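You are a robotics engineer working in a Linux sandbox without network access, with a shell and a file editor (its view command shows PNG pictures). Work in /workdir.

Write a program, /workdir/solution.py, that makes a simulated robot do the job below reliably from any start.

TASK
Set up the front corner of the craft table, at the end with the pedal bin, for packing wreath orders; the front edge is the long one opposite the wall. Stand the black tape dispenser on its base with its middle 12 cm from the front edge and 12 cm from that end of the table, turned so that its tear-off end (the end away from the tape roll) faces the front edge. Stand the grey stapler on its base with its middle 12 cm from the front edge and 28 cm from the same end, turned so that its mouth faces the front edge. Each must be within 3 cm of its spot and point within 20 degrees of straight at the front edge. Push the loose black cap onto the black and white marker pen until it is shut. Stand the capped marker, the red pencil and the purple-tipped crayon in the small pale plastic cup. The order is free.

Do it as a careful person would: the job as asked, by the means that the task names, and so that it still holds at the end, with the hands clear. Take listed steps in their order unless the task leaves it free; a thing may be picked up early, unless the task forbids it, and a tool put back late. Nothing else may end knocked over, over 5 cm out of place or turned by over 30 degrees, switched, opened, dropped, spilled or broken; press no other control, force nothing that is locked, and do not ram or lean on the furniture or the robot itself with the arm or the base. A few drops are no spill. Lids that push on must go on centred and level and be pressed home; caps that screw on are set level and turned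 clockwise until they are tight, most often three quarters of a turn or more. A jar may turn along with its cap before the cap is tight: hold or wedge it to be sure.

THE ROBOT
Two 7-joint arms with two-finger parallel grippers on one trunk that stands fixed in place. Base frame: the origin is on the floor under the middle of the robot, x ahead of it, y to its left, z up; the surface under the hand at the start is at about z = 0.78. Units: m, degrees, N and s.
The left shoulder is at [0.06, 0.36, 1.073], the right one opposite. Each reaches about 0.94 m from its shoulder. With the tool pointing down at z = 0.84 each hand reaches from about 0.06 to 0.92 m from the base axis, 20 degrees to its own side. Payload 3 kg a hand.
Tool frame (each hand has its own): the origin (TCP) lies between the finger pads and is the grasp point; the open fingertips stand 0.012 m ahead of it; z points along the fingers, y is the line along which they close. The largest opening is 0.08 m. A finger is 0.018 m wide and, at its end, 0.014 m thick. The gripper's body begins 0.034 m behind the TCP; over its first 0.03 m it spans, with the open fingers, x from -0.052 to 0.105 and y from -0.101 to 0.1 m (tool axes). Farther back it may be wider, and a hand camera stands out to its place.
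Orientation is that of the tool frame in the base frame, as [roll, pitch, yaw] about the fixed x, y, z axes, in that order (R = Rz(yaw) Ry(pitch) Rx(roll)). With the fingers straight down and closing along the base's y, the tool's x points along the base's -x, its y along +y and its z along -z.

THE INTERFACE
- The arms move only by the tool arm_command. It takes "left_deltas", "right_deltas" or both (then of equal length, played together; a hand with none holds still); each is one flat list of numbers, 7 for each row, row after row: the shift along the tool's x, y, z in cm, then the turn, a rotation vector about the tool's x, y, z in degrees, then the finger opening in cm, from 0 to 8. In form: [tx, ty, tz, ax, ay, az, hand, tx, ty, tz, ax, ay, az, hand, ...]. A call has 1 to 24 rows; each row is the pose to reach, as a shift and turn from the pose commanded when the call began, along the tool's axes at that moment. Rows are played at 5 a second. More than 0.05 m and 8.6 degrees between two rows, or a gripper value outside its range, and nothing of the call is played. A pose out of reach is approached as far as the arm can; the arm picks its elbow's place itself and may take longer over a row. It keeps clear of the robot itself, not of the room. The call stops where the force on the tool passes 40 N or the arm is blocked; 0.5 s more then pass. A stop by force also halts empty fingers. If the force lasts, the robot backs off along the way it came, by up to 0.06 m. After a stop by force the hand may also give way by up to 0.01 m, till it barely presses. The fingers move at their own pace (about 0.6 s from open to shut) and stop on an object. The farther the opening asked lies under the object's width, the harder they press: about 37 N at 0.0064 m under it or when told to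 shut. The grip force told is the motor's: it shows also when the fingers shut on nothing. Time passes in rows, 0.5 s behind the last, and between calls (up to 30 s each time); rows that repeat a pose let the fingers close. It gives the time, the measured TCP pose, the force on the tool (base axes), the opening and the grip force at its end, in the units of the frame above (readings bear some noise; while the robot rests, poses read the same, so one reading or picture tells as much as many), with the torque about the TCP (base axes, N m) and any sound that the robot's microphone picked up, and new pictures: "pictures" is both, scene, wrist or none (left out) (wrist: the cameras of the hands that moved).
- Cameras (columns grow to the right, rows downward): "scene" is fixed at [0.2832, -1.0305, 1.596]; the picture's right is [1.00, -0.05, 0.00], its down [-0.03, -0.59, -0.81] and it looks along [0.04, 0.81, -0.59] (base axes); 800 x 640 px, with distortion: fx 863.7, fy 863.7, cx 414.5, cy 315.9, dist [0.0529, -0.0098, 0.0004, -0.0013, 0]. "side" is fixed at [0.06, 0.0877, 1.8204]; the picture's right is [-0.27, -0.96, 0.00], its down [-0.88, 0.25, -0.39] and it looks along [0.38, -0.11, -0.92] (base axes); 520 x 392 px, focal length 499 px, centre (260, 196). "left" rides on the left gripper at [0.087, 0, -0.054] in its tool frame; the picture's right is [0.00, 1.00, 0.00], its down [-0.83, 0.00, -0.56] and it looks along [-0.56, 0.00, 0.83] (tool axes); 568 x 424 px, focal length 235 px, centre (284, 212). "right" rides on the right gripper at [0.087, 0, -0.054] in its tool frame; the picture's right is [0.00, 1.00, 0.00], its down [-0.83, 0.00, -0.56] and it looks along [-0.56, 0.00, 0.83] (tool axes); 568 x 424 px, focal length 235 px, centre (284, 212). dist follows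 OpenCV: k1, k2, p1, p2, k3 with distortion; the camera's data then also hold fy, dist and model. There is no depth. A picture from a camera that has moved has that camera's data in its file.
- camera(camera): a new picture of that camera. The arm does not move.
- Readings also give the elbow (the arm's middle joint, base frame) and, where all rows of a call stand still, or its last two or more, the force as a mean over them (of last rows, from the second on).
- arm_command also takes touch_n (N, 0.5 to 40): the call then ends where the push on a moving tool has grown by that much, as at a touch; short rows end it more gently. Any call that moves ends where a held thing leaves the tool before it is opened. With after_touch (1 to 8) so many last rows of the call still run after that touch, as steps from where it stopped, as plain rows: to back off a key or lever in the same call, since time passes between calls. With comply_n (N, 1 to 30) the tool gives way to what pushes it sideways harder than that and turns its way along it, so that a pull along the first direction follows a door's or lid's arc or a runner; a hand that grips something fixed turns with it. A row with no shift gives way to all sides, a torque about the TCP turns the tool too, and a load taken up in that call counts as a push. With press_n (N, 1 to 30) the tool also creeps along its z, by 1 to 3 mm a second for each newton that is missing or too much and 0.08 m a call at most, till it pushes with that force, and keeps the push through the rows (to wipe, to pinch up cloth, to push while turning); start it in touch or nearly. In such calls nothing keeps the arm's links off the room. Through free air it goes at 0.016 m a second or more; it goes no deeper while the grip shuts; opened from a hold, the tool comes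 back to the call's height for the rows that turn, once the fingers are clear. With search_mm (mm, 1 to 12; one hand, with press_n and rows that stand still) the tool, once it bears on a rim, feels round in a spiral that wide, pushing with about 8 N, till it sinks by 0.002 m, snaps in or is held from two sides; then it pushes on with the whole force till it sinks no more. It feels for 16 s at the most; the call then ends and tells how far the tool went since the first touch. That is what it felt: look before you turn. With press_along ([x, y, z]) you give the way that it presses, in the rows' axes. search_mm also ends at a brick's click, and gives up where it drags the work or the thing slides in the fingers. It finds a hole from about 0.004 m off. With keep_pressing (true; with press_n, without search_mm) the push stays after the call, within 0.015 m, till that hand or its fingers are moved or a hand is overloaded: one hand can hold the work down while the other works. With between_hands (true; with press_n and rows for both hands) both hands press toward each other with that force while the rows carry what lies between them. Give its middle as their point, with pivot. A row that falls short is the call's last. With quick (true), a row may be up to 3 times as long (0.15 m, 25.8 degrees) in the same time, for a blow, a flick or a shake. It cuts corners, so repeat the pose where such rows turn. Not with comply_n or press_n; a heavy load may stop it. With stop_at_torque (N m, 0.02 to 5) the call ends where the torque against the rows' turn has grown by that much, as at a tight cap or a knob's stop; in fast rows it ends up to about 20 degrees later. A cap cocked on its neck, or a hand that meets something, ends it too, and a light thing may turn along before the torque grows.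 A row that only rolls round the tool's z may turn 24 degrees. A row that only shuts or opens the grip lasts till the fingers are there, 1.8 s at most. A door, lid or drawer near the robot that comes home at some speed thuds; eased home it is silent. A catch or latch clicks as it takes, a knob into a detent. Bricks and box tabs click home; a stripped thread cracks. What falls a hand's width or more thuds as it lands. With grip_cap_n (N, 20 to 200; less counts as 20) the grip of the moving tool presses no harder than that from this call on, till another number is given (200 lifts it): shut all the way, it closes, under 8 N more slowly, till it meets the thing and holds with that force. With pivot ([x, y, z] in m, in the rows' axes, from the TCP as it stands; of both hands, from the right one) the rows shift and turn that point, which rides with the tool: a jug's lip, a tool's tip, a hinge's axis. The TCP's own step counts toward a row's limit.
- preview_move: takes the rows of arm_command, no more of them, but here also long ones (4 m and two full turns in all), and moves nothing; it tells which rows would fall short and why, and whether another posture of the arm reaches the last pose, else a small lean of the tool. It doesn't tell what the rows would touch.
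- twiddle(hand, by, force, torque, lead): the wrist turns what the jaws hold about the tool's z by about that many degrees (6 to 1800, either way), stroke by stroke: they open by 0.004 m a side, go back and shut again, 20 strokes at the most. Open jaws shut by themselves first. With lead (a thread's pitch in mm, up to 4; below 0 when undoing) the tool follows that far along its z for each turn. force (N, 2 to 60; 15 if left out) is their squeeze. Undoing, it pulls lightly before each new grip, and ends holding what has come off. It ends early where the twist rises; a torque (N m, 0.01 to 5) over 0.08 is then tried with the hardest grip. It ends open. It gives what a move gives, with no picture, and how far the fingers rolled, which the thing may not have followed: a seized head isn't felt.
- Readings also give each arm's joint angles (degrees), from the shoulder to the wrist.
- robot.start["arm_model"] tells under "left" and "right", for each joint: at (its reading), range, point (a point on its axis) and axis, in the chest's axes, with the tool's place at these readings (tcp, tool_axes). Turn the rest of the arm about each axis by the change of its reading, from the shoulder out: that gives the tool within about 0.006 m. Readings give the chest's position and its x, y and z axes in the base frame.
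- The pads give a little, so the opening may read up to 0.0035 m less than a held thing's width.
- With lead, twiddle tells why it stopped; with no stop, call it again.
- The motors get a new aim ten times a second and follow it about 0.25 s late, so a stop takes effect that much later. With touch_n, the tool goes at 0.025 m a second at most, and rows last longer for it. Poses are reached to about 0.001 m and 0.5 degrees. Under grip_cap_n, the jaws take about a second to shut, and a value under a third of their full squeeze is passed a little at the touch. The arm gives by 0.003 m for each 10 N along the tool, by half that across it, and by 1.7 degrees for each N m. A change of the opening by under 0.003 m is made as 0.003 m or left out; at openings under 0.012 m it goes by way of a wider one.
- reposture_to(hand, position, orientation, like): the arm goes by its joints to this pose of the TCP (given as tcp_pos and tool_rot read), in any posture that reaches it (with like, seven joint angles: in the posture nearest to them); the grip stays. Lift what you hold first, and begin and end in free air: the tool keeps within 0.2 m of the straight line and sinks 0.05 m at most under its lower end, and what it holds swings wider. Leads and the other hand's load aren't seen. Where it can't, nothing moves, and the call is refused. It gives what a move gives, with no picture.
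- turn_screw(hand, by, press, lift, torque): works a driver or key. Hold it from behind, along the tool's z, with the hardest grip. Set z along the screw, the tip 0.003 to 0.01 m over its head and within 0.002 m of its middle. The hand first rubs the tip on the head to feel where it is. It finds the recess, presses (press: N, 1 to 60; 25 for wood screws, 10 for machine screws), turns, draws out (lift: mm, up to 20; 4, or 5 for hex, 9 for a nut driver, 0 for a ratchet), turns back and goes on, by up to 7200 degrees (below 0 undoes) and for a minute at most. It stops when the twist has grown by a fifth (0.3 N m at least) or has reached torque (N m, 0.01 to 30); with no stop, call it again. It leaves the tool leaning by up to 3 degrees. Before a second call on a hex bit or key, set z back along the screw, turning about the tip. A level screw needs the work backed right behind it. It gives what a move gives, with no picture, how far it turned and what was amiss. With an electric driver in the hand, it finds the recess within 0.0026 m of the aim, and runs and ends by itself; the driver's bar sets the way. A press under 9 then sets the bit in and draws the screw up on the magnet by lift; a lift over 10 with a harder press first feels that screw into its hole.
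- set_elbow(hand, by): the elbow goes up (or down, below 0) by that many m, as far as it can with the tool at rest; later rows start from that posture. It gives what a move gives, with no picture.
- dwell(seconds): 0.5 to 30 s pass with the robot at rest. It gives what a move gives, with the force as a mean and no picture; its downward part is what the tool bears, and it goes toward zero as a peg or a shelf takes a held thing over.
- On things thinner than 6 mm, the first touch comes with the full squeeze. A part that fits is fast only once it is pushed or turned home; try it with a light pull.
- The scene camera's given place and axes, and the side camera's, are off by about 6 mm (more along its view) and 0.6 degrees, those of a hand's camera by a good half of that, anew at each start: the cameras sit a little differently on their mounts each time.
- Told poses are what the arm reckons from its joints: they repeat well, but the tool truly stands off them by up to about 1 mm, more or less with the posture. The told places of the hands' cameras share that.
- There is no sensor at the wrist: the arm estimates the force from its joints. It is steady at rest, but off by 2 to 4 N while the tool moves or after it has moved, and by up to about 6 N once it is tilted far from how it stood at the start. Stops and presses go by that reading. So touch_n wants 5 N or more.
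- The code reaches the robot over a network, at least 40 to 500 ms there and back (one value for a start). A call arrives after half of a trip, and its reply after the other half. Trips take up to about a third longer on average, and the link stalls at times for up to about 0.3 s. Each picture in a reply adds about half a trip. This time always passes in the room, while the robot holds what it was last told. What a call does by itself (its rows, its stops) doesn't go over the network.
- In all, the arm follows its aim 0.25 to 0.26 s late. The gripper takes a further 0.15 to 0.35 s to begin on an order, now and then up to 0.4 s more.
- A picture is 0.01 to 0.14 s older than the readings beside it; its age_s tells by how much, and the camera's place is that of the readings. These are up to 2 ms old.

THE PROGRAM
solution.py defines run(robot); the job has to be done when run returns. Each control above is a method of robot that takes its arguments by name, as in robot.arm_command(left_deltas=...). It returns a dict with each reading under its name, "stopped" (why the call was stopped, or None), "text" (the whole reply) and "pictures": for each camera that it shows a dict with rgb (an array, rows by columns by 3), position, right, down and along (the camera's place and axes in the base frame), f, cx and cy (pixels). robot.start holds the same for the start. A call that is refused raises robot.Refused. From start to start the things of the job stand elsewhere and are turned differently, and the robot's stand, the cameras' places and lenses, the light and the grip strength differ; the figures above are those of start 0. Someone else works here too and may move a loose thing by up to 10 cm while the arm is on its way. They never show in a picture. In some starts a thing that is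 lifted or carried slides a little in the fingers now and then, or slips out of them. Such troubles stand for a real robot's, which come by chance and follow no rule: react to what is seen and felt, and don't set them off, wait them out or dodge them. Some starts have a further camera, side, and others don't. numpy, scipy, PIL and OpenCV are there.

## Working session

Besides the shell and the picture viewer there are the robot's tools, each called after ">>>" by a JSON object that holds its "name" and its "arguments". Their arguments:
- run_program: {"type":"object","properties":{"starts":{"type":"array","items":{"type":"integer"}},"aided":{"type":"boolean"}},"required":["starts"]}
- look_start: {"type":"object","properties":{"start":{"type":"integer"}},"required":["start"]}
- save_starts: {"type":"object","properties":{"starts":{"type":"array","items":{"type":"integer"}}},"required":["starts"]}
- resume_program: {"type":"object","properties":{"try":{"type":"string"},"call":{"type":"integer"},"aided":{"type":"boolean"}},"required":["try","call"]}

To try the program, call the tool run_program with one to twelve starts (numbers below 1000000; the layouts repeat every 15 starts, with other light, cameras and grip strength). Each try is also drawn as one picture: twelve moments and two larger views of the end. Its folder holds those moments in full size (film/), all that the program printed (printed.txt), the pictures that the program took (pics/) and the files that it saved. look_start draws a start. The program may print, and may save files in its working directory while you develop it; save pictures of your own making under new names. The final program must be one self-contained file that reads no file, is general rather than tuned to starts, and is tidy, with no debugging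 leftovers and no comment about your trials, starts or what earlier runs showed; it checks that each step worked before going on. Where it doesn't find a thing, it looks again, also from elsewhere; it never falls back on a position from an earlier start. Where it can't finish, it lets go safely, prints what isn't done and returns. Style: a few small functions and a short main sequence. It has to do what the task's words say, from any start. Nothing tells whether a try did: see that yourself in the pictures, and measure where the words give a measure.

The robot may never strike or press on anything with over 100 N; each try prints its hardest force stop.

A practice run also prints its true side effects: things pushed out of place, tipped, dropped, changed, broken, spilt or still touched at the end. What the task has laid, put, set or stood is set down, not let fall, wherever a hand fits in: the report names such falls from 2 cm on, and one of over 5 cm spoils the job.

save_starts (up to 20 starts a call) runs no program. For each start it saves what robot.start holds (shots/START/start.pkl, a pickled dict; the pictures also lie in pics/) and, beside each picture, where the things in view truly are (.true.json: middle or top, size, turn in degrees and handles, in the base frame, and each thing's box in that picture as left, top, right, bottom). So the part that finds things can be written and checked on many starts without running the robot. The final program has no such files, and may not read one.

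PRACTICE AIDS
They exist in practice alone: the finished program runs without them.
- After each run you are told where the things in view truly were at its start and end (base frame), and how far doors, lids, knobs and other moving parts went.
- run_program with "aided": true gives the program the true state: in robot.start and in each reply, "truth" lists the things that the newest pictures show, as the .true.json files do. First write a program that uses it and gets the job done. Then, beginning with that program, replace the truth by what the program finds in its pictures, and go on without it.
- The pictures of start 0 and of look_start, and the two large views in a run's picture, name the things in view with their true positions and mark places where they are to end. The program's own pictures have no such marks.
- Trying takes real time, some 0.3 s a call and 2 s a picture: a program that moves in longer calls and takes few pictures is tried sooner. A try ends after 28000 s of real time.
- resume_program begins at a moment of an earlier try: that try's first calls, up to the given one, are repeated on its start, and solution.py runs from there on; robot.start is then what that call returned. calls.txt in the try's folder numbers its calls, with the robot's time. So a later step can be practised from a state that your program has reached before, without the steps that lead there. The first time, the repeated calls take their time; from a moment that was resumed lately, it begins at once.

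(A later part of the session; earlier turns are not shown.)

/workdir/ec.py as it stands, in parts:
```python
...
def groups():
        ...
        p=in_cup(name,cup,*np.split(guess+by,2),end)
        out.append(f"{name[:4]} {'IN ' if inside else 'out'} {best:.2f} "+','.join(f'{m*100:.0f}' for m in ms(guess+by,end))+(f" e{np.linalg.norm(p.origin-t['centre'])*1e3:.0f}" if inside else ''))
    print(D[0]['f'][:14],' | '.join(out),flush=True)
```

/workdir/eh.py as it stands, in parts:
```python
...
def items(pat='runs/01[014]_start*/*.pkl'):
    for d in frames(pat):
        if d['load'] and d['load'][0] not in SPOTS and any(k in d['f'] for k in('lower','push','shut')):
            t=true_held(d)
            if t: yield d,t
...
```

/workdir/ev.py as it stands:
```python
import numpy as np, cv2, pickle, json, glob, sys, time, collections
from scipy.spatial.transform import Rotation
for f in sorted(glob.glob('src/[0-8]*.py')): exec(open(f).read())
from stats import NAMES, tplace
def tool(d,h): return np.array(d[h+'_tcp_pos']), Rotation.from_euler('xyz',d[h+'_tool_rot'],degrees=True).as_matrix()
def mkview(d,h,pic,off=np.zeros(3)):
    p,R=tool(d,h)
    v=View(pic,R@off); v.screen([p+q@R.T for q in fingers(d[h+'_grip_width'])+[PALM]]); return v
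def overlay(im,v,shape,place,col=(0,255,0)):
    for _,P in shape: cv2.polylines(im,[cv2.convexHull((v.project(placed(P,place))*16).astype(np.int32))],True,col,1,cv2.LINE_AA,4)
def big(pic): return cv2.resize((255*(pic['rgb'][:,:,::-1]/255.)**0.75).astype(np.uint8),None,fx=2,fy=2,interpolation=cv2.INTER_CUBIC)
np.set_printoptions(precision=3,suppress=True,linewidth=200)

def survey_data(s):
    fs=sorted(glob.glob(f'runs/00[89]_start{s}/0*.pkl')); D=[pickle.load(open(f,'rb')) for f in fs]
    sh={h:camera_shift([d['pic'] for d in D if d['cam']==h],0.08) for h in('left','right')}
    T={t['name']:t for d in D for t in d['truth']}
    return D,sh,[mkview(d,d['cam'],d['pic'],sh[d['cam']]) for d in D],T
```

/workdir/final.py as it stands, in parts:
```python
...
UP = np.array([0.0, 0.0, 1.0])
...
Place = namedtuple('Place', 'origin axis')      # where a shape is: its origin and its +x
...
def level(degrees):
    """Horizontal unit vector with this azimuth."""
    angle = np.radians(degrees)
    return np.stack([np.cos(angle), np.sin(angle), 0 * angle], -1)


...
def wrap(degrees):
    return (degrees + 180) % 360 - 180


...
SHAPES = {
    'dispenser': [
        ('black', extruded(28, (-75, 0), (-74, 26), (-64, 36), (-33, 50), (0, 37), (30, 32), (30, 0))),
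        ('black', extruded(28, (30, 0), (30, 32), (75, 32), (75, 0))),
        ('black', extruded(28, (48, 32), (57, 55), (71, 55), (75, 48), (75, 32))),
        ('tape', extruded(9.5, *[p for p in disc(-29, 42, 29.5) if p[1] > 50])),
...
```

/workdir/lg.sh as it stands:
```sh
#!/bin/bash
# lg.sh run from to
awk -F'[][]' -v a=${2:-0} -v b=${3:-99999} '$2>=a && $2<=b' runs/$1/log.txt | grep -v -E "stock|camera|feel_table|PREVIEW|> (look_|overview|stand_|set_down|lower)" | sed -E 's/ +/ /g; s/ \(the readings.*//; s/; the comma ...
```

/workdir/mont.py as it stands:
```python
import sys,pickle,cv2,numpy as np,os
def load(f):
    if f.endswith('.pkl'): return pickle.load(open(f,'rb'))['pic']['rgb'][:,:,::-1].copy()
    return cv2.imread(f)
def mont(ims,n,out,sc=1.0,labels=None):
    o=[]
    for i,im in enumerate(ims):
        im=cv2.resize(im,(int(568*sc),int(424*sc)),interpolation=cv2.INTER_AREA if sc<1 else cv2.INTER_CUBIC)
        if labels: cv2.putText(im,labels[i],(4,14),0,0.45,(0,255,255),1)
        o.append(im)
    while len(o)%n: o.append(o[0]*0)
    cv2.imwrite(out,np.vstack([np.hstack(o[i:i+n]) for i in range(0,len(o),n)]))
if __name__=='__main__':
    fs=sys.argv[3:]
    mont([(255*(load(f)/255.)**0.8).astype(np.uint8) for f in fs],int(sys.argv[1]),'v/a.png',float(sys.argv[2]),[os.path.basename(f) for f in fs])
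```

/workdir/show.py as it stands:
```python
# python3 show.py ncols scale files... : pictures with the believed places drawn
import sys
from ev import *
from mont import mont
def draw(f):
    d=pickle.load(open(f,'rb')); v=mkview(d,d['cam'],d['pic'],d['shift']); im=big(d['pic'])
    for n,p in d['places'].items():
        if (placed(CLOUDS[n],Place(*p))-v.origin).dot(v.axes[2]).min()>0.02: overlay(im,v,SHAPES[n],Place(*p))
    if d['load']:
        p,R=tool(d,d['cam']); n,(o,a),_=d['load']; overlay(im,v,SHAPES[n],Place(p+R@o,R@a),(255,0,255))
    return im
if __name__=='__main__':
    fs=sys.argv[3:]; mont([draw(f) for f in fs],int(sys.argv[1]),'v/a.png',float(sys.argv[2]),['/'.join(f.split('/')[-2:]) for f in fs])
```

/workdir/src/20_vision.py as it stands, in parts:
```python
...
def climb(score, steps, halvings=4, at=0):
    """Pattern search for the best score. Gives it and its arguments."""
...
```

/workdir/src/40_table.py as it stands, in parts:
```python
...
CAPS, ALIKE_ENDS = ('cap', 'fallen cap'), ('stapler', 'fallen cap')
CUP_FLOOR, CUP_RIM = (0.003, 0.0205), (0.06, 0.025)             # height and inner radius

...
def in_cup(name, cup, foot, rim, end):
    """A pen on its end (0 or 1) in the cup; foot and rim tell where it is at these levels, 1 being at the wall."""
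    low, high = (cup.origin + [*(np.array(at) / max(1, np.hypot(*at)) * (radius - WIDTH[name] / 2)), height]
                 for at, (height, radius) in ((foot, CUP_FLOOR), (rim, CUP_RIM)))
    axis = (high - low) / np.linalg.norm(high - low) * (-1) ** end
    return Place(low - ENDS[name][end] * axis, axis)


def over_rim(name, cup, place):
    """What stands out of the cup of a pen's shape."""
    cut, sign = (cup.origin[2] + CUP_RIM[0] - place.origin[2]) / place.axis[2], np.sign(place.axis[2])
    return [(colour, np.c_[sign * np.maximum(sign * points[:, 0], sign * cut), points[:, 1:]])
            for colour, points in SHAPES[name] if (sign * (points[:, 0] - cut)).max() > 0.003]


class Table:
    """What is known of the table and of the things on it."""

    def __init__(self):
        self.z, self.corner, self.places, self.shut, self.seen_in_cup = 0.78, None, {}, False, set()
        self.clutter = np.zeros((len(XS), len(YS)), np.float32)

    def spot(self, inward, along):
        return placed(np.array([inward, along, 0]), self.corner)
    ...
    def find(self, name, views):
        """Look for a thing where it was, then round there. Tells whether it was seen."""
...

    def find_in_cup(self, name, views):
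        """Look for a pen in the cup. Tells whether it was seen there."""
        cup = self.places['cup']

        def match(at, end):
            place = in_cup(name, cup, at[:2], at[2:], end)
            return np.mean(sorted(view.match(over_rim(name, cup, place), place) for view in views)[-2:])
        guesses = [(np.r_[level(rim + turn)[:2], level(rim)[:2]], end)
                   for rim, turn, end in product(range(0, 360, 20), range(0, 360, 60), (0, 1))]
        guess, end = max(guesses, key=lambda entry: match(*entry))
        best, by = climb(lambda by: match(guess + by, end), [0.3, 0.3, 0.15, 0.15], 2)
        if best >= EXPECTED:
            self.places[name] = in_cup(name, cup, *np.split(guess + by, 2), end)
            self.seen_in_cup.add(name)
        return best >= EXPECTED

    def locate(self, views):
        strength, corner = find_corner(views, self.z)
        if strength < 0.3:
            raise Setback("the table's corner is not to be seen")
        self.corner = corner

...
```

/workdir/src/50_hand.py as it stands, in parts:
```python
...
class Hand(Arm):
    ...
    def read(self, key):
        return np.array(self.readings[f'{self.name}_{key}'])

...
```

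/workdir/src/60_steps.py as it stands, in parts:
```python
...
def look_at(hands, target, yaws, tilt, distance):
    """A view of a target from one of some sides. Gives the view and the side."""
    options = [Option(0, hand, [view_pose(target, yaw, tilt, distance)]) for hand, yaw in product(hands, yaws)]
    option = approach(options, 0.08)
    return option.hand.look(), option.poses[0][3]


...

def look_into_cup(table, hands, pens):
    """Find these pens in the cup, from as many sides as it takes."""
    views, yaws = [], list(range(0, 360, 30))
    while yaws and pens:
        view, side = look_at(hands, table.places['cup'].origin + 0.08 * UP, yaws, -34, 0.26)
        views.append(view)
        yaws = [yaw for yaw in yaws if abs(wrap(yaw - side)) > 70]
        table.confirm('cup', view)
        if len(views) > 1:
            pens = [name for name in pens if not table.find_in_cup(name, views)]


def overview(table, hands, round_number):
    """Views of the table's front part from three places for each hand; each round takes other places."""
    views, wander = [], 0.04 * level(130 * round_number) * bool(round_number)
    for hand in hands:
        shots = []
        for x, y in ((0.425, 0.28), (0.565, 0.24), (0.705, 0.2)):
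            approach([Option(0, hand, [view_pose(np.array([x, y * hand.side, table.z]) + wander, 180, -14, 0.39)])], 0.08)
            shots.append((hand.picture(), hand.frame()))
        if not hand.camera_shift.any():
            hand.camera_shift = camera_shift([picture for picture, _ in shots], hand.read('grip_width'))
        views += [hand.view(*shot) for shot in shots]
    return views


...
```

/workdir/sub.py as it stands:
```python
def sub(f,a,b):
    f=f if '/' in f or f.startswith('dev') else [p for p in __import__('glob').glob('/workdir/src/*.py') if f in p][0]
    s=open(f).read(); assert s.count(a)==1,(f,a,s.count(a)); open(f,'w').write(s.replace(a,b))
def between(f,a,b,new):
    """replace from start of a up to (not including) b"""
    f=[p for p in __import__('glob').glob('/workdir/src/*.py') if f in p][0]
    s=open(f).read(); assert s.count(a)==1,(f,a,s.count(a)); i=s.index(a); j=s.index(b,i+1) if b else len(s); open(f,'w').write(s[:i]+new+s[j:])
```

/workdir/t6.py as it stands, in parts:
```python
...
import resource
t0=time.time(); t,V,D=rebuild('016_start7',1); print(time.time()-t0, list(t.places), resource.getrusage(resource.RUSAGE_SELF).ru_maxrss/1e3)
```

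View /workdir/v/a.png

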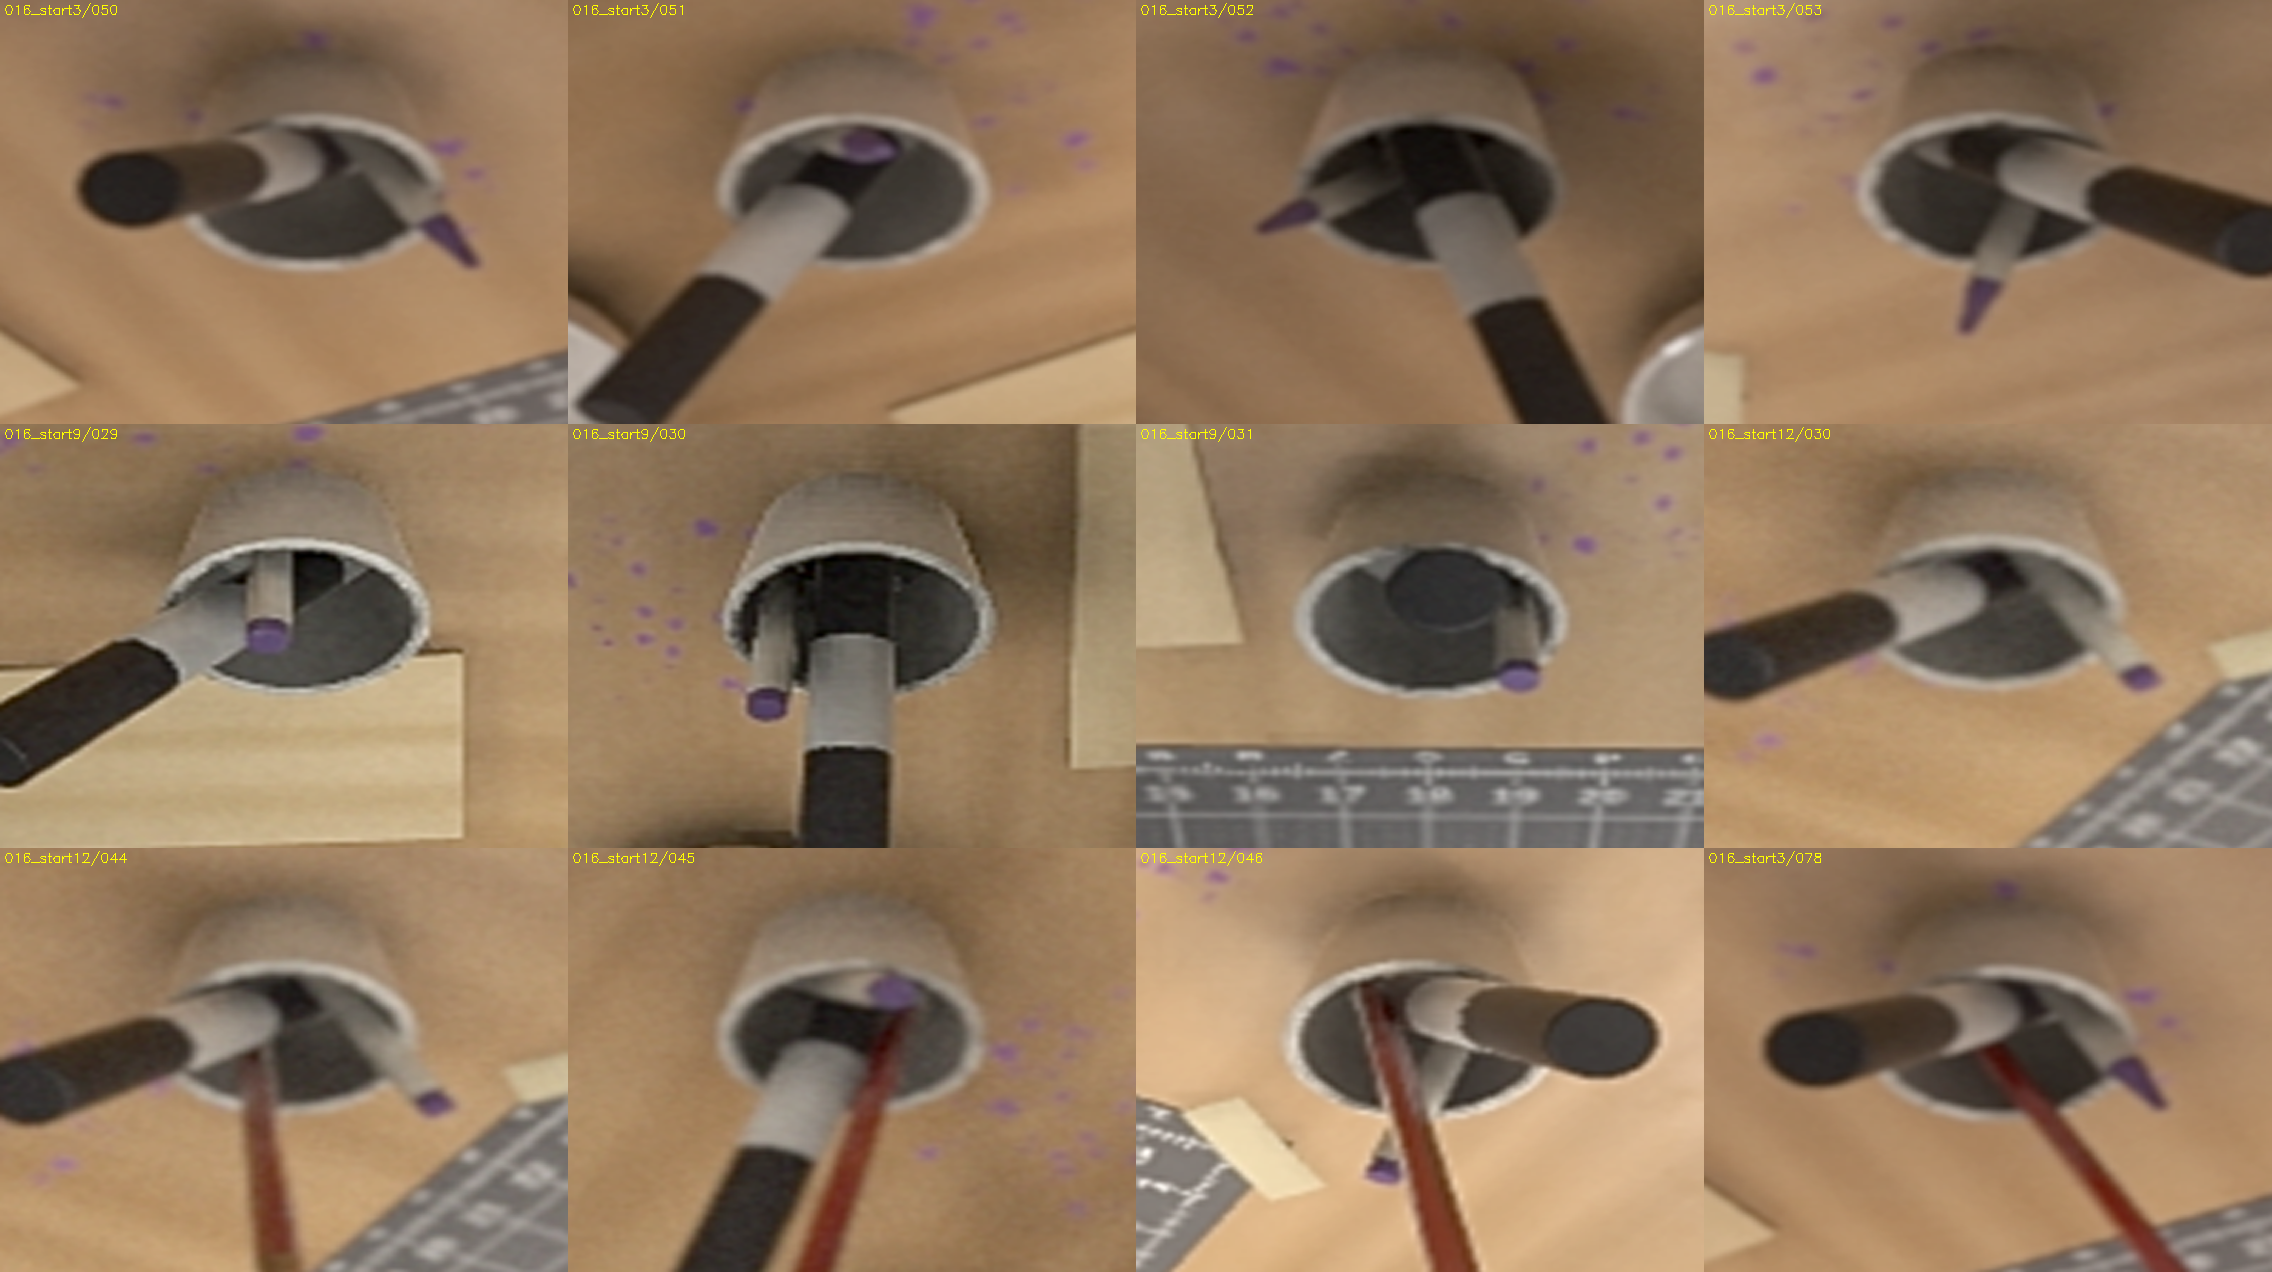

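```bash
cd /workdir && cat > ec2.py <<'EOF'
from ec import *
name=sys.argv[2]; variants=eval(sys.argv[3])
seen=collections.Counter()
for i,D in enumerate(groups()):
    if len(D)<2: continue
    T={n:t for d in D for n,t in d['T'].items()}
    if 'cup' not in T: continue
    t=T.get(name.split()[-1]); cup=Place(np.array([*T['cup']['centre'][:2],.78]),UP)
    inside=bool(t) and np.linalg.norm(np.array(t['centre'][:2])-cup.origin[:2])<.045 and t['centre'][2]>.81
    key=D[0]['f'].split('/')[0],inside; seen[key]+=1
    if seen[key]>1+inside or i%2!=int(sys.argv[1]): continue
    V=[mkview(d,d['cam'],d['pic'],d['shift']) for d in D]; out=[]
    tb=Table(); tb.corner=Place(np.array([0,-1,.78]),level(0)); tb.places={'cup':Place(*D[-1]['places']['cup'])}; tb.find('cup',V[-1:]); cup=tb.places['cup']
    for swap in variants:
        def ms(at,end):
            place=in_cup(name,cup,at[:2],at[2:],end); sh=[(swap.get(c,c),p) for c,p in over_rim(name,cup,place)]; return [v.match(sh,place) for v in V]
        match=lambda at,end: np.mean(sorted(ms(at,end))[-2:])
        guesses=[(np.r_[level(rim+turn)[:2],level(rim)[:2]],end) for rim,turn,end in product(range(0,360,20),range(0,360,60),(0,1))]
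        guess,end=max(guesses,key=lambda e:match(*e)); best,by=climb(lambda by:match(guess+by,end),[.3,.3,.15,.15],2)
        p=in_cup(name,cup,*np.split(guess+by,2),end)
        out.append(f"{best:.2f} "+','.join(f'{m*100:.0f}' for m in ms(guess+by,end)).ljust(11)+(f" e{np.linalg.norm(p.origin-t['centre'])*1e3:2.0f}" if inside else '    '))
    print('IN ' if inside else 'out',D[0]['f'][:15],' | '.join(out),flush=True)
EOF
export OMP_NUM_THREADS=1; (for k in 0 1; do python3 ec2.py $k crayon "[{},{'white':'any'}]" > /tmp/$k.txt 2>&1 & done; wait); cat /tmp/0.txt /tmp/1.txt | sort
```

```text
IN  010_start0/029_ 0.54 47,61       e 6 | 0.64 71,58       e 7
IN  010_start0/040_ 0.59 65,53       e11 | 0.63 56,70       e10
IN  011_start0/024_ 0.50 52,48       e 3 | 0.74 75,74       e16
IN  011_start0/028_ 0.57 29,58,55    e 2 | 0.78 70,78,79    e13
IN  011_start1/033_ 0.62 56,68       e 1 | 0.78 77,79       e17
IN  011_start1/044_ 0.51 42,60       e21 | 0.81 82,81       e14
IN  014_start3/060_ 0.33 44,22       e11 | 0.45 16,73       e 5
IN  014_start3/069_ 0.34 22,40,22,28 e18 | 0.59 72,12,13,47 e 7
IN  014_start4/026_ 0.50 54,46,38,30 e 7 | 0.76 49,71,80,47 e 6
IN  014_start4/032_ 0.54 50,58,21,42 e 6 | 0.76 25,37,70,83 e18
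IN  014_start5/029_ 0.38 17,35,8,41  e18 | 0.45 11,11,78,12 e17
IN  014_start5/047_ 0.42 17,66       e12 | 0.77 73,82       e10
IN  014_start6/055_ 0.57 29,50,64    e 3 | 0.74 53,75,74    e 4
IN  014_start6/060_ 0.51 37,27,55,47 e21 | 0.74 60,55,70,78 e 4
IN  014_start7/047_ 0.62 6,59,64     e10 | 0.84 67,83,84    e 6
IN  014_start7/052_ 0.50 45,19,14,54 e10 | 0.76 68,25,74,79 e 7
IN  014_start8/041_ 0.52 38,67       e182 | 0.50 25,74       e181
IN  014_start8/058_ 0.46 23,30,50,42 e 6 | 0.74 64,72,76,60 e 6
IN  016_start10/028 0.50 53,48       e 2 | 0.78 77,79       e 2
IN  016_start10/033 0.46 34,23,48,44 e 4 | 0.74 50,46,75,72 e18
IN  016_start11/038 0.57 58,55       e 5 | 0.76 78,75       e 4
IN  016_start11/043 0.61 66,56       e 1 | 0.75 80,70       e 2
IN  016_start12/030 0.51 59,43       e 4 | 0.68 64,72       e 5
IN  016_start12/039 0.52 63,42       e 2 | 0.76 80,72       e 2
IN  016_start3/050_ 0.45 31,45,45,33 e20 | 0.76 77,68,64,76 e 3
IN  016_start3/060_ 0.45 38,12,48,43 e24 | 0.74 75,73,56,66 e14
IN  016_start9/029_ 0.43 39,47,11    e18 | 0.56 72,40,10    e16
IN  016_start9/038_ 0.44 46,41,19    e22 | 0.59 45,12,74    e20
out 011_start0/016_ 0.34 24,44           | 0.53 73,34          
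out 011_start1/025_ 0.37 30,43           | 0.54 73,35          
out 014_start4/018_ 0.32 35,29           | 0.56 70,43          
out 014_start6/033_ 0.45 43,46           | 0.44 73,16          
out 014_start8/018_ 0.30 21,39           | 0.50 72,28          
out 016_start10/015 0.30 36,23           | 0.54 35,73          
out 016_start11/015 0.38 34,42           | 0.48 73,22          
out 016_start12/017 0.33 27,40           | 0.55 71,39          
out 016_start3/015_ 0.32 26,39           | 0.53 72,33          
out 016_start9/015_ 0.33 28,37           | 0.55 73,36          
```

```bash
cd /workdir && python3 - <<'EOF'
s=open('ec2.py').read()
s=s.replace("match=lambda at,end: np.mean(sorted(ms(at,end))[-2:])","t0=time.time()\n        def match(at,end):\n            m=sorted(ms(at,end)); return (m[-2]+np.mean(m))/2")
s=s.replace("guesses=[(np.r_[level(rim+turn)[:2],level(rim)[:2]],end) for rim,turn,end in product(range(0,360,20),range(0,360,60),(0,1))]",
"guesses=[(np.r_[level(foot)[:2],size*level(rim)[:2]],end) for foot,rim,size,end in product(range(0,360,40),range(0,360,15),(.4,.75,1),(0,1))]")
s=s.replace("""if inside else '    '))""","""if inside else '    ')+f' {time.time()-t0:.1f}s')""")
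open('ec2.py','w').write(s)
EOF
export OMP_NUM_THREADS=1; (for k in 0 1; do python3 ec2.py $k crayon "[{'white':'any'}]" > /tmp/$k.txt 2>&1 & done; wait); cat /tmp/0.txt /tmp/1.txt | sort; (for k in 0 1; do python3 ec2.py $k pencil "[{},{'metal':'any','pink':'any'}]" > /tmp/$k.txt 2>&1 & done; wait); cat /tmp/0.txt /tmp/1.txt | sort
```

```text
IN  010_start0/029_ 0.75 76,75       e 1 0.6s
IN  010_start0/040_ 0.74 74,75       e 3 0.6s
IN  011_start0/024_ 0.76 76,78       e14 0.6s
IN  011_start0/028_ 0.76 68,77,77    e 7 0.9s
IN  011_start1/033_ 0.78 77,81       e 1 0.6s
IN  011_start1/044_ 0.80 82,80       e 2 0.6s
IN  014_start3/060_ 0.74 74,76       e10 0.6s
IN  014_start3/069_ 0.72 72,73,70,69 e 9 1.1s
IN  014_start4/026_ 0.74 74,74,81,66 e 7 1.1s
IN  014_start4/032_ 0.74 75,73,67,78 e 6 1.1s
IN  014_start5/029_ 0.72 76,76,66,56 e 8 1.1s
IN  014_start5/047_ 0.75 73,81       e 6 0.6s
IN  014_start6/055_ 0.79 77,81,79    e 7 0.9s
IN  014_start6/060_ 0.75 80,72,62,78 e 9 1.1s
IN  014_start7/047_ 0.79 66,82,83    e 8 0.9s
IN  014_start7/052_ 0.70 76,25,74,77 e 7 1.1s
IN  014_start8/041_ 0.37 25,74       e181 0.7s
IN  014_start8/058_ 0.74 77,56,75,77 e 3 1.1s
IN  016_start10/028 0.78 78,78       e 3 0.6s
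IN  016_start10/033 0.70 74,48,69,74 e14 1.1s
IN  016_start11/038 0.78 78,78       e 1 0.6s
IN  016_start11/043 0.74 74,74       e 2 0.6s
IN  016_start12/030 0.74 80,72       e10 0.6s
IN  016_start12/039 0.74 80,71       e10 0.6s
IN  016_start3/050_ 0.76 77,66,75,79 e 5 1.1s
IN  016_start3/060_ 0.71 76,71,64,67 e16 1.2s
IN  016_start9/029_ 0.75 75,78,73    e 4 0.9s
IN  016_start9/038_ 0.76 74,77,76    e 4 0.9s
out 011_start0/016_ 0.45 36,72           0.6s
out 011_start1/025_ 0.44 72,35           0.6s
out 014_start4/018_ 0.50 70,43           0.6s
out 014_start6/033_ 0.30 16,72           0.6s
out 014_start8/018_ 0.39 72,28           0.6s
out 016_start10/015 0.37 72,26           0.6s
out 016_start11/015 0.38 37,41           0.6s
out 016_start12/017 0.47 71,39           0.6s
out 016_start3/015_ 0.43 72,33           0.7s
out 016_start9/015_ 0.46 73,37           0.6s
IN  011_start0/028_ 0.51 18,58,60    e 7 1.7s | 0.57 19,65,66    e 7 1.7s
IN  011_start0/037_ 0.52 16,44,59,61 e 8 2.5s | 0.57 17,49,65,68 e 8 2.5s
IN  014_start4/032_ 0.48 10,20,57,64 e 2 2.3s | 0.48 11,24,56,67 e 4 2.3s
IN  014_start4/042_ 0.46 24,20,53,60 e 4 2.3s | 0.54 27,21,63,66 e 3 2.3s
IN  014_start5/047_ 0.72 72,72       e 3 1.2s | 0.72 72,72       e 3 1.2s
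IN  014_start6/060_ 0.60 50,64,49,67 e 2 2.3s | 0.64 53,66,56,70 e 3 2.3s
IN  014_start7/052_ 0.60 63,55,64,48 e 3 2.3s | 0.65 68,60,70,52 e 3 2.3s
IN  014_start8/054_ 0.51 52,50       e 5 1.1s | 0.54 54,54       e 5 1.1s
IN  014_start8/058_ 0.62 64,21,68,77 e 2 2.3s | 0.64 68,24,69,78 e 1 2.3s
IN  016_start10/033 0.54 58,25,53,64 e 0 2.3s | 0.60 64,27,59,71 e 0 2.3s
IN  016_start10/043 0.53 59,58,59,10 e 3 2.4s | 0.57 64,60,66,11 e 4 2.4s
IN  016_start11/043 0.49 49,51       e 1 1.1s | 0.50 48,57       e 1 1.2s
IN  016_start11/051 0.48 27,51,55    e 5 1.7s | 0.52 32,55,63    e 5 1.6s
IN  016_start12/044 0.53 35,60,55    e 4 1.7s | 0.55 38,65,57    e 4 1.7s
IN  016_start12/053 0.54 42,59,56    e 5 1.7s | 0.57 46,62,58    e 6 1.7s
IN  016_start3/078_ 0.54 55,43,53,66 e 2 2.3s | 0.60 60,44,59,73 e 2 2.2s
IN  016_start3/088_ 0.54 59,59,21,58 e 3 2.2s | 0.61 63,67,21,67 e 3 2.1s
out 010_start0/029_ 0.18 18,19           1.2s | 0.11 11,12           1.2s
out 011_start0/016_ 0.17 17,16           1.2s | 0.11 11,11           1.3s
out 011_start1/025_ 0.17 18,16           1.2s | 0.11 11,11           1.2s
out 014_start3/060_ 0.20 20,20           1.2s | 0.18 18,18           1.2s
out 014_start4/018_ 0.16 16,16           1.2s | 0.11 11,11           1.2s
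out 014_start5/029_ 0.18 20,19,13,14     2.3s | 0.11 11,11,12,10     2.2s
out 014_start6/033_ 0.17 17,17           1.2s | 0.11 11,11           1.2s
out 014_start7/047_ 0.18 18,18,16        1.8s | 0.12 12,12,11        1.7s
out 014_start8/018_ 0.17 17,17           1.1s | 0.11 11,11           1.1s
out 016_start10/015 0.18 20,17           1.2s | 0.11 11,11           1.2s
out 016_start11/015 0.17 17,17           1.2s | 0.11 11,12           1.1s
out 016_start12/017 0.17 18,17           1.2s | 0.11 11,11           1.2s
out 016_start3/015_ 0.16 16,17           1.2s | 0.11 11,11           1.2s
out 016_start9/015_ 0.18 18,18           1.2s | 0.11 11,11           1.2s
```

```bash
cd /workdir && export OMP_NUM_THREADS=1; sed -i 's/if seen\[key\]>1+inside or/if seen[key]>(1 if "marker" in name else 1+inside) or/' ec2.py; (for k in 0 1; do python3 ec2.py $k "capped marker" "[{},{'white':'any'},{'white':'pale','black':'gloss'}]" > /tmp/$k.txt 2>&1 & done; wait); cat /tmp/0.txt /tmp/1.txt | sort
```

```text
IN  011_start0/016_ 0.51 44,71       e 3 1.0s | 0.69 67,74       e14 1.0s | 0.48 42,68       e 3 1.1s
IN  011_start1/025_ 0.52 45,72       e 3 1.0s | 0.69 69,70       e15 1.0s | 0.48 40,71       e 3 1.0s
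IN  014_start4/018_ 0.52 48,66       e 4 1.0s | 0.66 65,68       e16 1.0s | 0.50 45,64       e 4 1.1s
IN  014_start6/033_ 0.64 61,73       e 3 1.0s | 0.67 68,66       e12 1.0s | 0.62 59,72       e 3 1.0s
IN  014_start8/018_ 0.44 42,50       e 9 1.0s | 0.69 72,68       e15 1.0s | 0.45 41,58       e 9 1.0s
IN  016_start10/015 0.52 47,68       e 3 1.0s | 0.70 71,70       e14 1.0s | 0.52 44,73       e 3 1.0s
IN  016_start11/015 0.56 54,62       e 4 1.0s | 0.74 74,74       e14 1.0s | 0.58 56,65       e 4 1.0s
IN  016_start12/017 0.50 44,69       e 3 1.1s | 0.69 74,68       e15 1.1s | 0.48 41,66       e 5 1.1s
IN  016_start3/015_ 0.47 44,54       e10 1.0s | 0.71 73,70       e15 1.0s | 0.50 46,61       e10 1.0s
IN  016_start9/015_ 0.50 44,67       e 3 1.1s | 0.71 75,70       e14 1.1s | 0.48 43,64       e 3 1.1s
out 010_start0/029_ 0.32 34,31           1.0s | 0.48 47,53           1.0s | 0.41 43,41           1.0s
out 014_start3/060_ 0.39 39,39           1.1s | 0.62 61,63           1.1s | 0.45 52,43           1.0s
out 014_start5/029_ 0.37 40,33,32,38     1.9s | 0.54 64,52,45,55     1.9s | 0.46 51,49,40,37     1.9s
out 014_start7/047_ 0.30 39,15,31        1.5s | 0.37 65,13,36        1.5s | 0.38 43,21,42        1.5s
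```

```bash
cd /workdir && cat > /tmp/ed.py <<'EOF'
import sys; sys.path.insert(0,'/workdir')
from sub import *
between('40_', "def over_rim(name, cup, place):", "class Table:", '''def over_rim(name, cup, place):
    """What stands out of the cup of a pen's shape. A standing crayon's sleeve takes on the colours round it."""
    cut, sign = (cup.origin[2] + CUP_RIM[0] - place.origin[2]) / place.axis[2], np.sign(place.axis[2])
    return [('any' if (name, colour) == ('crayon', 'white') else colour,
             np.c_[sign * np.maximum(sign * points[:, 0], sign * cut), points[:, 1:]])
            for colour, points in SHAPES[name] if (sign * (points[:, 0] - cut)).max() > 0.003]


''')
between('40_', "    def find_in_cup(self", "    def locate(self", '''    def find_in_cup(self, name, views):
        """Look for a pen in the cup; two views must agree. Tells whether it was seen there."""
        cup = self.places['cup']

        def match(at, end):
            place = in_cup(name, cup, at[:2], at[2:], end)
            matches = sorted(view.match(over_rim(name, cup, place), place) for view in views)
            return (matches[-2] + np.mean(matches)) / 2
        guesses = [(np.r_[level(foot)[:2], size * level(rim)[:2]], end)
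                   for foot, rim, size, end in product(range(0, 360, 40), range(0, 360, 15), (0.4, 0.75, 1), (0, 1))]
        guess, end = max(guesses, key=lambda entry: match(*entry))
        best, by = climb(lambda by: match(guess + by, end), [0.3, 0.3, 0.15, 0.15], 2)
        if best >= SEEN_IN_CUP[name]:
            self.places[name] = in_cup(name, cup, *np.split(guess + by, 2), end)
            self.seen_in_cup.add(name)
        return best >= SEEN_IN_CUP[name]

''')
sub('40_', "CUP_FLOOR, CUP_RIM =", "SEEN_IN_CUP = {'capped marker': 0.43, 'crayon': 0.6, 'pencil': 0.4}     # the least matches\nCUP_FLOOR, CUP_RIM =")
between('60_', "def look_into_cup(", "def overview(", '''def look_into_cup(table, hands, pens):
    """Find these pens in the cup, from as many sides as it takes and as can be reached."""
    views, yaws = [], list(range(0, 360, 30))
    with suppress(NoRoom):
        while yaws and pens:
            view, side = look_at(hands, table.places['cup'].origin + 0.08 * UP, yaws, -34, 0.26)
            yaws = [yaw for yaw in yaws if abs(wrap(yaw - side)) > 70]
            if table.find('cup', [view]):
                views.append(view)
            if len(views) > 1:
                pens = [name for name in pens if not table.find_in_cup(name, views)]


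''')
EOF
python3 /tmp/ed.py; W=170 ./lg.sh 016_start3 215 330
```

```text
[215] grip left 0 0.0066
[257] reposture_to left WITH LOAD
[259] approach left [ 0.575 0.198 0.941 270. 62.02 ] j [ 0 15 1 128 73 67 40]
[260] truth crayon [0.575, 0.197, 0.91] -90.0 72 pic 36
[260] find cup True 0.76 err mm [0.9, -1.7, -0.3] az 0 tilt 0 true -140.0 0
[262] feel left left mm 45.3 F [ 0.3 -3.7 2.3]
[263] truth crayon [0.66, 0.074, 0.862] 91.0 99 pic 37
[263] find cup False 0.44 err mm [-0.1, -1.7, -0.3] az 0 tilt 0 true -140.0 0
[264] SETBACK the crayon does not reach the bottom of the cup
[264] > let_go
[264] > put_aside left
[267] approach left [ 0.52 0.102 0.823 90. -9.4 ] j [ 0 24 26 134 -4 20 -62]
[268] feel left left mm 8.1 F [-0.9 1.1 3. ]
[269] grip left 0.032 0.0316
[271] truth crayon [0.521, 0.073, 0.784] 90.0 0 pic 38
[271] find crayon True 0.79 err mm [-0.1, 1.0, -0.3] az 90 tilt 90 true 90.0 0
[273] > survey
[298] find cup True 0.74 err mm [-1.4, 0.9, -0.3] az 0 tilt 0 true -140.0 0
[303] find cup True 0.61 err mm [-1.9, 0.5, -0.3] az 0 tilt 0 true -140.0 0
[303] in cup capped marker True [0.65, 0.6] err mm [-2.6, 0.9, -3.3] az -88 tilt 26 true -174.0 29
[303] > fetch crayon
[309] approach left [ 0.521 0.108 0.874 89.463 -10. ] j [ 25 14 3 135 17 28 -78]
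[310] find crayon True 0.78 err mm [-0.1, 1.0, -0.3] az 89 tilt 90 true 90.0 0
[313] feel left left mm 0.5 F [-2.1 1. 2. ]
[314] grip left 0 0.0066
```

```bash
cd /workdir && export OMP_NUM_THREADS=1; python3 show.py 2 1.5 runs/016_start3/03[67]_*.pkl; sed -n 258,266p runs/016_start3/calls.txt | cut -c1-260; python3 - <<'EOF'
import pickle,glob
for f in sorted(glob.glob('/workdir/runs/016_start3/03[67]_*.pkl')):
    d=pickle.load(open(f,'rb')); print(d['left_tcp_pos'],d['left_tool_rot'],d['load'][1],{k:v for k,v in d['places'].items() if k in('cup','capped marker')})
    print([(t['name'],t['centre'],t['yaw'],t['tilt'],t['foot_top_z']) for t in d['truth'] if t['name'] in('crayon','glue stick cup','marker pen')])
EOF
```

```text
258 493.2 s preview_move
259 495.5 s arm_command
260 496.1 s camera
261 498.9 s arm_command
262 504.7 s arm_command
263 505.1 s camera
264 507.8 s arm_command
265 508.8 s preview_move
266 514.6 s arm_command
[0.575, 0.1972, 0.9412] [-179.8, -62.0, -90.1] (array([-2.73355733e-02,  9.93789343e-18,  1.45601197e-02]), array([ 9.86572162e-01, -1.97124594e-17, -1.63325962e-01])) {'cup': (array([0.66939665, 0.0692528 , 0.7797    ]), array([0., 0., 1.])), 'capped marker': (array([0.66958088, 0.05467823, 0.83674502]), array([-0.0078109 , -0.434267  ,  0.90075033]))}
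[('marker pen', [0.672, 0.054, 0.84], -173.0, 29, [0.783, 0.897]), ('glue stick cup', [0.672, 0.068, 0.81], -140.0, 0, [0.78, 0.84]), ('crayon', [0.575, 0.197, 0.91], -90.0, 72, [0.865, 0.955])]
[0.6595, 0.0879, 0.8901] [-176.5, -88.7, -93.4] (array([-2.73355733e-02,  9.93789343e-18,  1.45601197e-02]), array([ 9.86572162e-01, -1.97124594e-17, -1.63325962e-01])) {'cup': (array([0.67289665, 0.0662528 , 0.7797    ]), array([0., 0., 1.])), 'capped marker': (array([0.67308088, 0.05167823, 0.83674502]), array([-0.0078109 , -0.434267  ,  0.90075033]))}
[('marker pen', [0.674, 0.053, 0.84], -174.0, 29, [0.783, 0.898]), ('glue stick cup', [0.673, 0.068, 0.81], -140.0, 0, [0.78, 0.84]), ('crayon', [0.66, 0.074, 0.862], 91.0, 99, [0.816, 0.908])]
```

View /workdir/v/a.png

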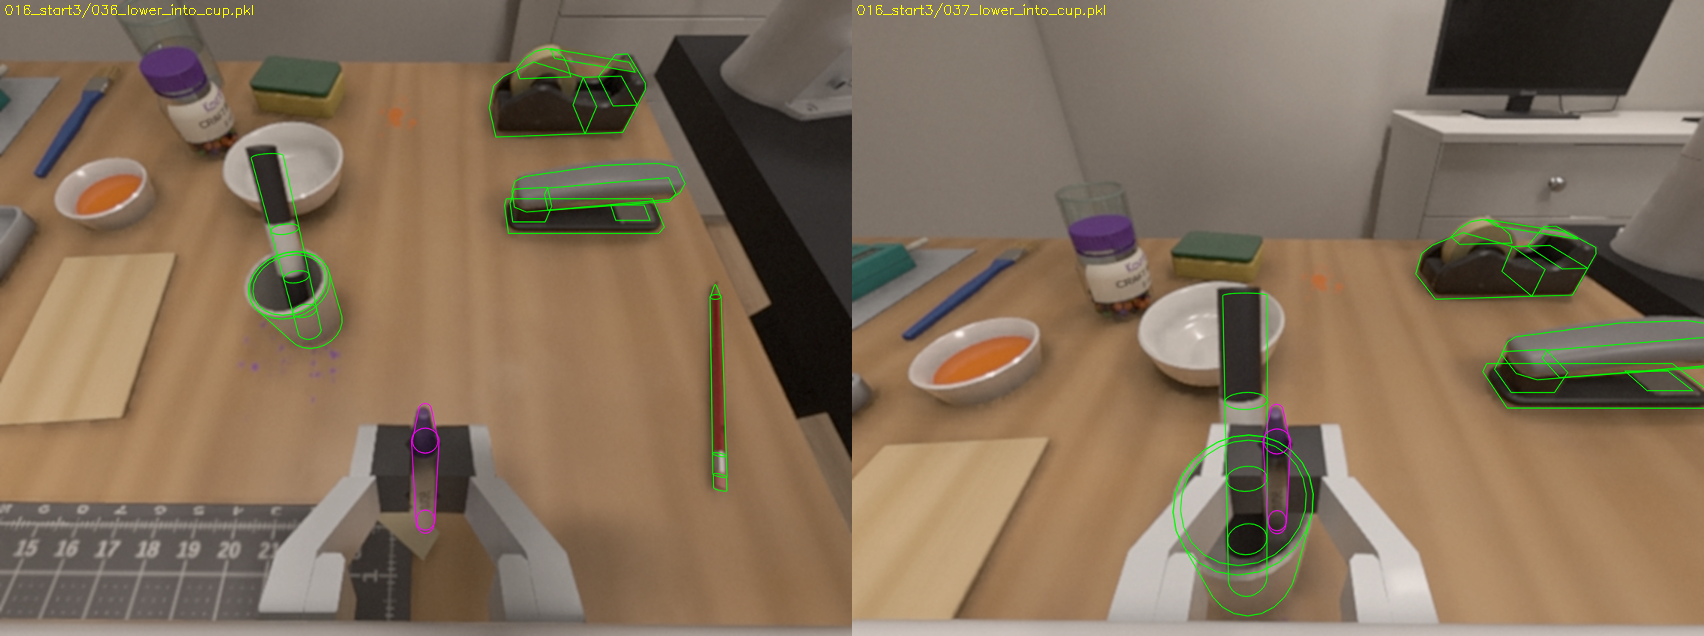

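```bash
cd /workdir && grep -h "STOP" runs/016_start*/log.txt | cut -c1-230; W=200 ./lg.sh 016_start3 430 437;  W=200 ./lg.sh 016_start11 190 197; grep -h -A1 "feel left left\|feel right left" runs/016_start*/log.txt | grep -B1 "grip.* 0 0.00" | grep feel | cut -c1-90
```

```text
[72]        STOP stopped in row 10 (right hand): it sank and bears again, or is held from two sides; the commanded pose is now the measured one
[72]        STOP stopped in row 10 (right hand): it sank and bears again, or is held from two sides; the commanded pose is now the measured one
[135]      STOP stopped in row 7 (left hand): the held thing left the tool; the commanded pose is now the measured one
[195]      STOP stopped in row 5 (left hand): the force on the tool passed its limit at 40 N (the readings are from after the stop); the commanded pose is now the measured one
[128]        STOP stopped in row 10 (right hand): it sank and bears again, or is held from two sides; the commanded pose is now the measured one
[90]        STOP stopped in row 10 (right hand): it sank and bears again, or is held from two sides; the commanded pose is now the measured one
[129]      STOP stopped in row 9 (right hand): the held thing left the tool; the commanded pose is now the measured one
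[435]      STOP stopped in row 5 (left hand): the force on the tool passed its limit at 40 N (the readings are from after the stop); the commanded pose is now the measured one
[477]      STOP stopped in row 5 (left hand): the held thing left the tool; the commanded pose is now the measured one
[70]        STOP stopped in row 10 (right hand): it sank and bears again, or is held from two sides; the commanded pose is now the measured one
[431] approach left [ 0.362 0.162 0.874 70.179 -10. ] j [ 37 -8 -4 164 24 23 -99]
[432] find pencil True 0.78 err mm [-1.0, -3.2, -0.6] az -110 tilt 90 true -110.0 0
[435] STOP stopped in row 5 (left hand): the force on the tool passed its limit at 40 N
[435] feel left left mm 0.2 F [-2.3 1.3 0.7]
[436] grip left 0 0.0058
[191] approach left [ 0.502 0.315 0.874 145.524 -10. ] j [ -4 3 11 154 16 15 -43]
[192] find crayon True 0.82 err mm [1.3, -1.1, -0.2] az -34 tilt 90 true -35.0 0
[195] STOP stopped in row 5 (left hand): the force on the tool passed its limit at 40 N
[195] feel left left mm 1.0 F [-0.3 -0.3 -0.1]
[196] grip left 0 0.0067
[154]      feel left left mm 0.6 F [0.9 2.  3. ]
[181]      feel left left mm 0.3 F [-0.1  1.8  1.5]
[195]      feel left left mm 1.0 F [-0.3 -0.3 -0.1]
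[223]      feel left left mm 0.4 F [-1.1 -0.6 -0.4]
[207]      feel left left mm 0.3 F [ 1.4 -0.1  1.5]
[278]      feel left left mm 0.3 F [1.8 0.5 3.2]
[214]      feel left left mm 0.6 F [-2.8 -0.2  1.6]
[313]      feel left left mm 0.5 F [-2.1  1.   2. ]
[435]      feel left left mm 0.2 F [-2.3  1.3  0.7]
[528]      feel left left mm 0.5 F [-1.3  0.9 -1. ]
[154]      feel left left mm 0.1 F [-1.5 -0.1  2.6]
```

```bash
cd /workdir && grep -h -A3 "> feel_table" runs/016_start*/log.txt | grep "feel [lr]" | cut -c1-90; grep -h "stock" runs/016_start*/log.txt | awk '{print $3}' | sort | uniq -c; cat runs/016_start3/*.txt | grep -i "hardest" | head; ls runs/016_start3 | grep -v pkl
```

```text
[30]      feel left left mm 42.4 F [-0.2  1.7  1.5]
[39]      feel right left mm 44.2 F [-0.1 -1.  -1. ]
[30]      feel left left mm 44.2 F [-0.4 -0.6  0.4]
[39]      feel right left mm 42.3 F [-1.  -1.7 -0.1]
[28]      feel left left mm 42.3 F [ 2.2 -0.1 -0.1]
[37]      feel right left mm 42.3 F [ 0.2  0.2 -0.4]
[28]      feel left left mm 42.3 F [-0.4 -0.1 -0.6]
[37]      feel right left mm 42.2 F [ 0.3 -1.3  0.5]
[28]      feel left left mm 47.8 F [ 0.3 -1.5  1.3]
[37]      feel right left mm 42.3 F [ 1.9  0.9 -0.9]
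     11 0.7797
     18 0.7798
      3 0.7799
      5 0.78
calls.txt
film
film.png
log.txt
pics
printed.txt
solution.py
```

```bash
cd /workdir && for r in runs/01[0-6]_start*; do echo -n "$r "; grep -h -A3 "> feel_table" $r/log.txt 2>/dev/null| grep "feel [lr]" | awk '{printf "%s %s  ", $3,$6}'; echo; done; grep -h -B1 "grip .* 0.0[2-8]" runs/01[46]_start*/log.txt | grep "feel" | awk '{printf "%s ", $6}'
```

```text
runs/010_start0 left 42.5  right 42.5  
runs/011_start0 left 42.5  right 42.3  
runs/011_start1 left 42.5  right 42.2  
runs/011_start2 left 42.3  right 42.7  
runs/012_start2 
runs/013_start2 
runs/014_start3 left 42.1  right 42.1  
runs/014_start4 left 44.7  right 42.7  
runs/014_start5 left 42.6  right 42.9  
runs/014_start6 left 42.5  right 42.6  
runs/014_start7 left 41.7  right 42.6  
runs/014_start8 left 42.6  right 42.4  
runs/015_start2 
runs/016_start10 left 42.4  right 44.2  
runs/016_start11 left 44.2  right 42.3  
runs/016_start12 left 42.3  right 42.3  
runs/016_start3 left 42.3  right 42.2  
runs/016_start7 
runs/016_start9 left 47.8  right 42.3  
0.3 8.4 10.0 9.9 0.8 8.1 24.8 0.3 8.4 9.4 0.7 7.9 13.2 0.4 8.4 0.9 8.0 0.7 8.2 0.8 0.4 15.2 0.5 12.9 0.4 0.3 8.2 17.3 0.3 0.7 8.1 8.9 45.1 1.0 8.4 14.3 0.5 8.1 7.0 0.7 7.9 0.4 6.1 0.7 8.1 0.5 0.4 8.2 7.9 1.3 8.3 0.9 8.1 1.1 0.5 8.1 1.0 7.9 8.1 0.8 8.1 0.3 8.9 
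```

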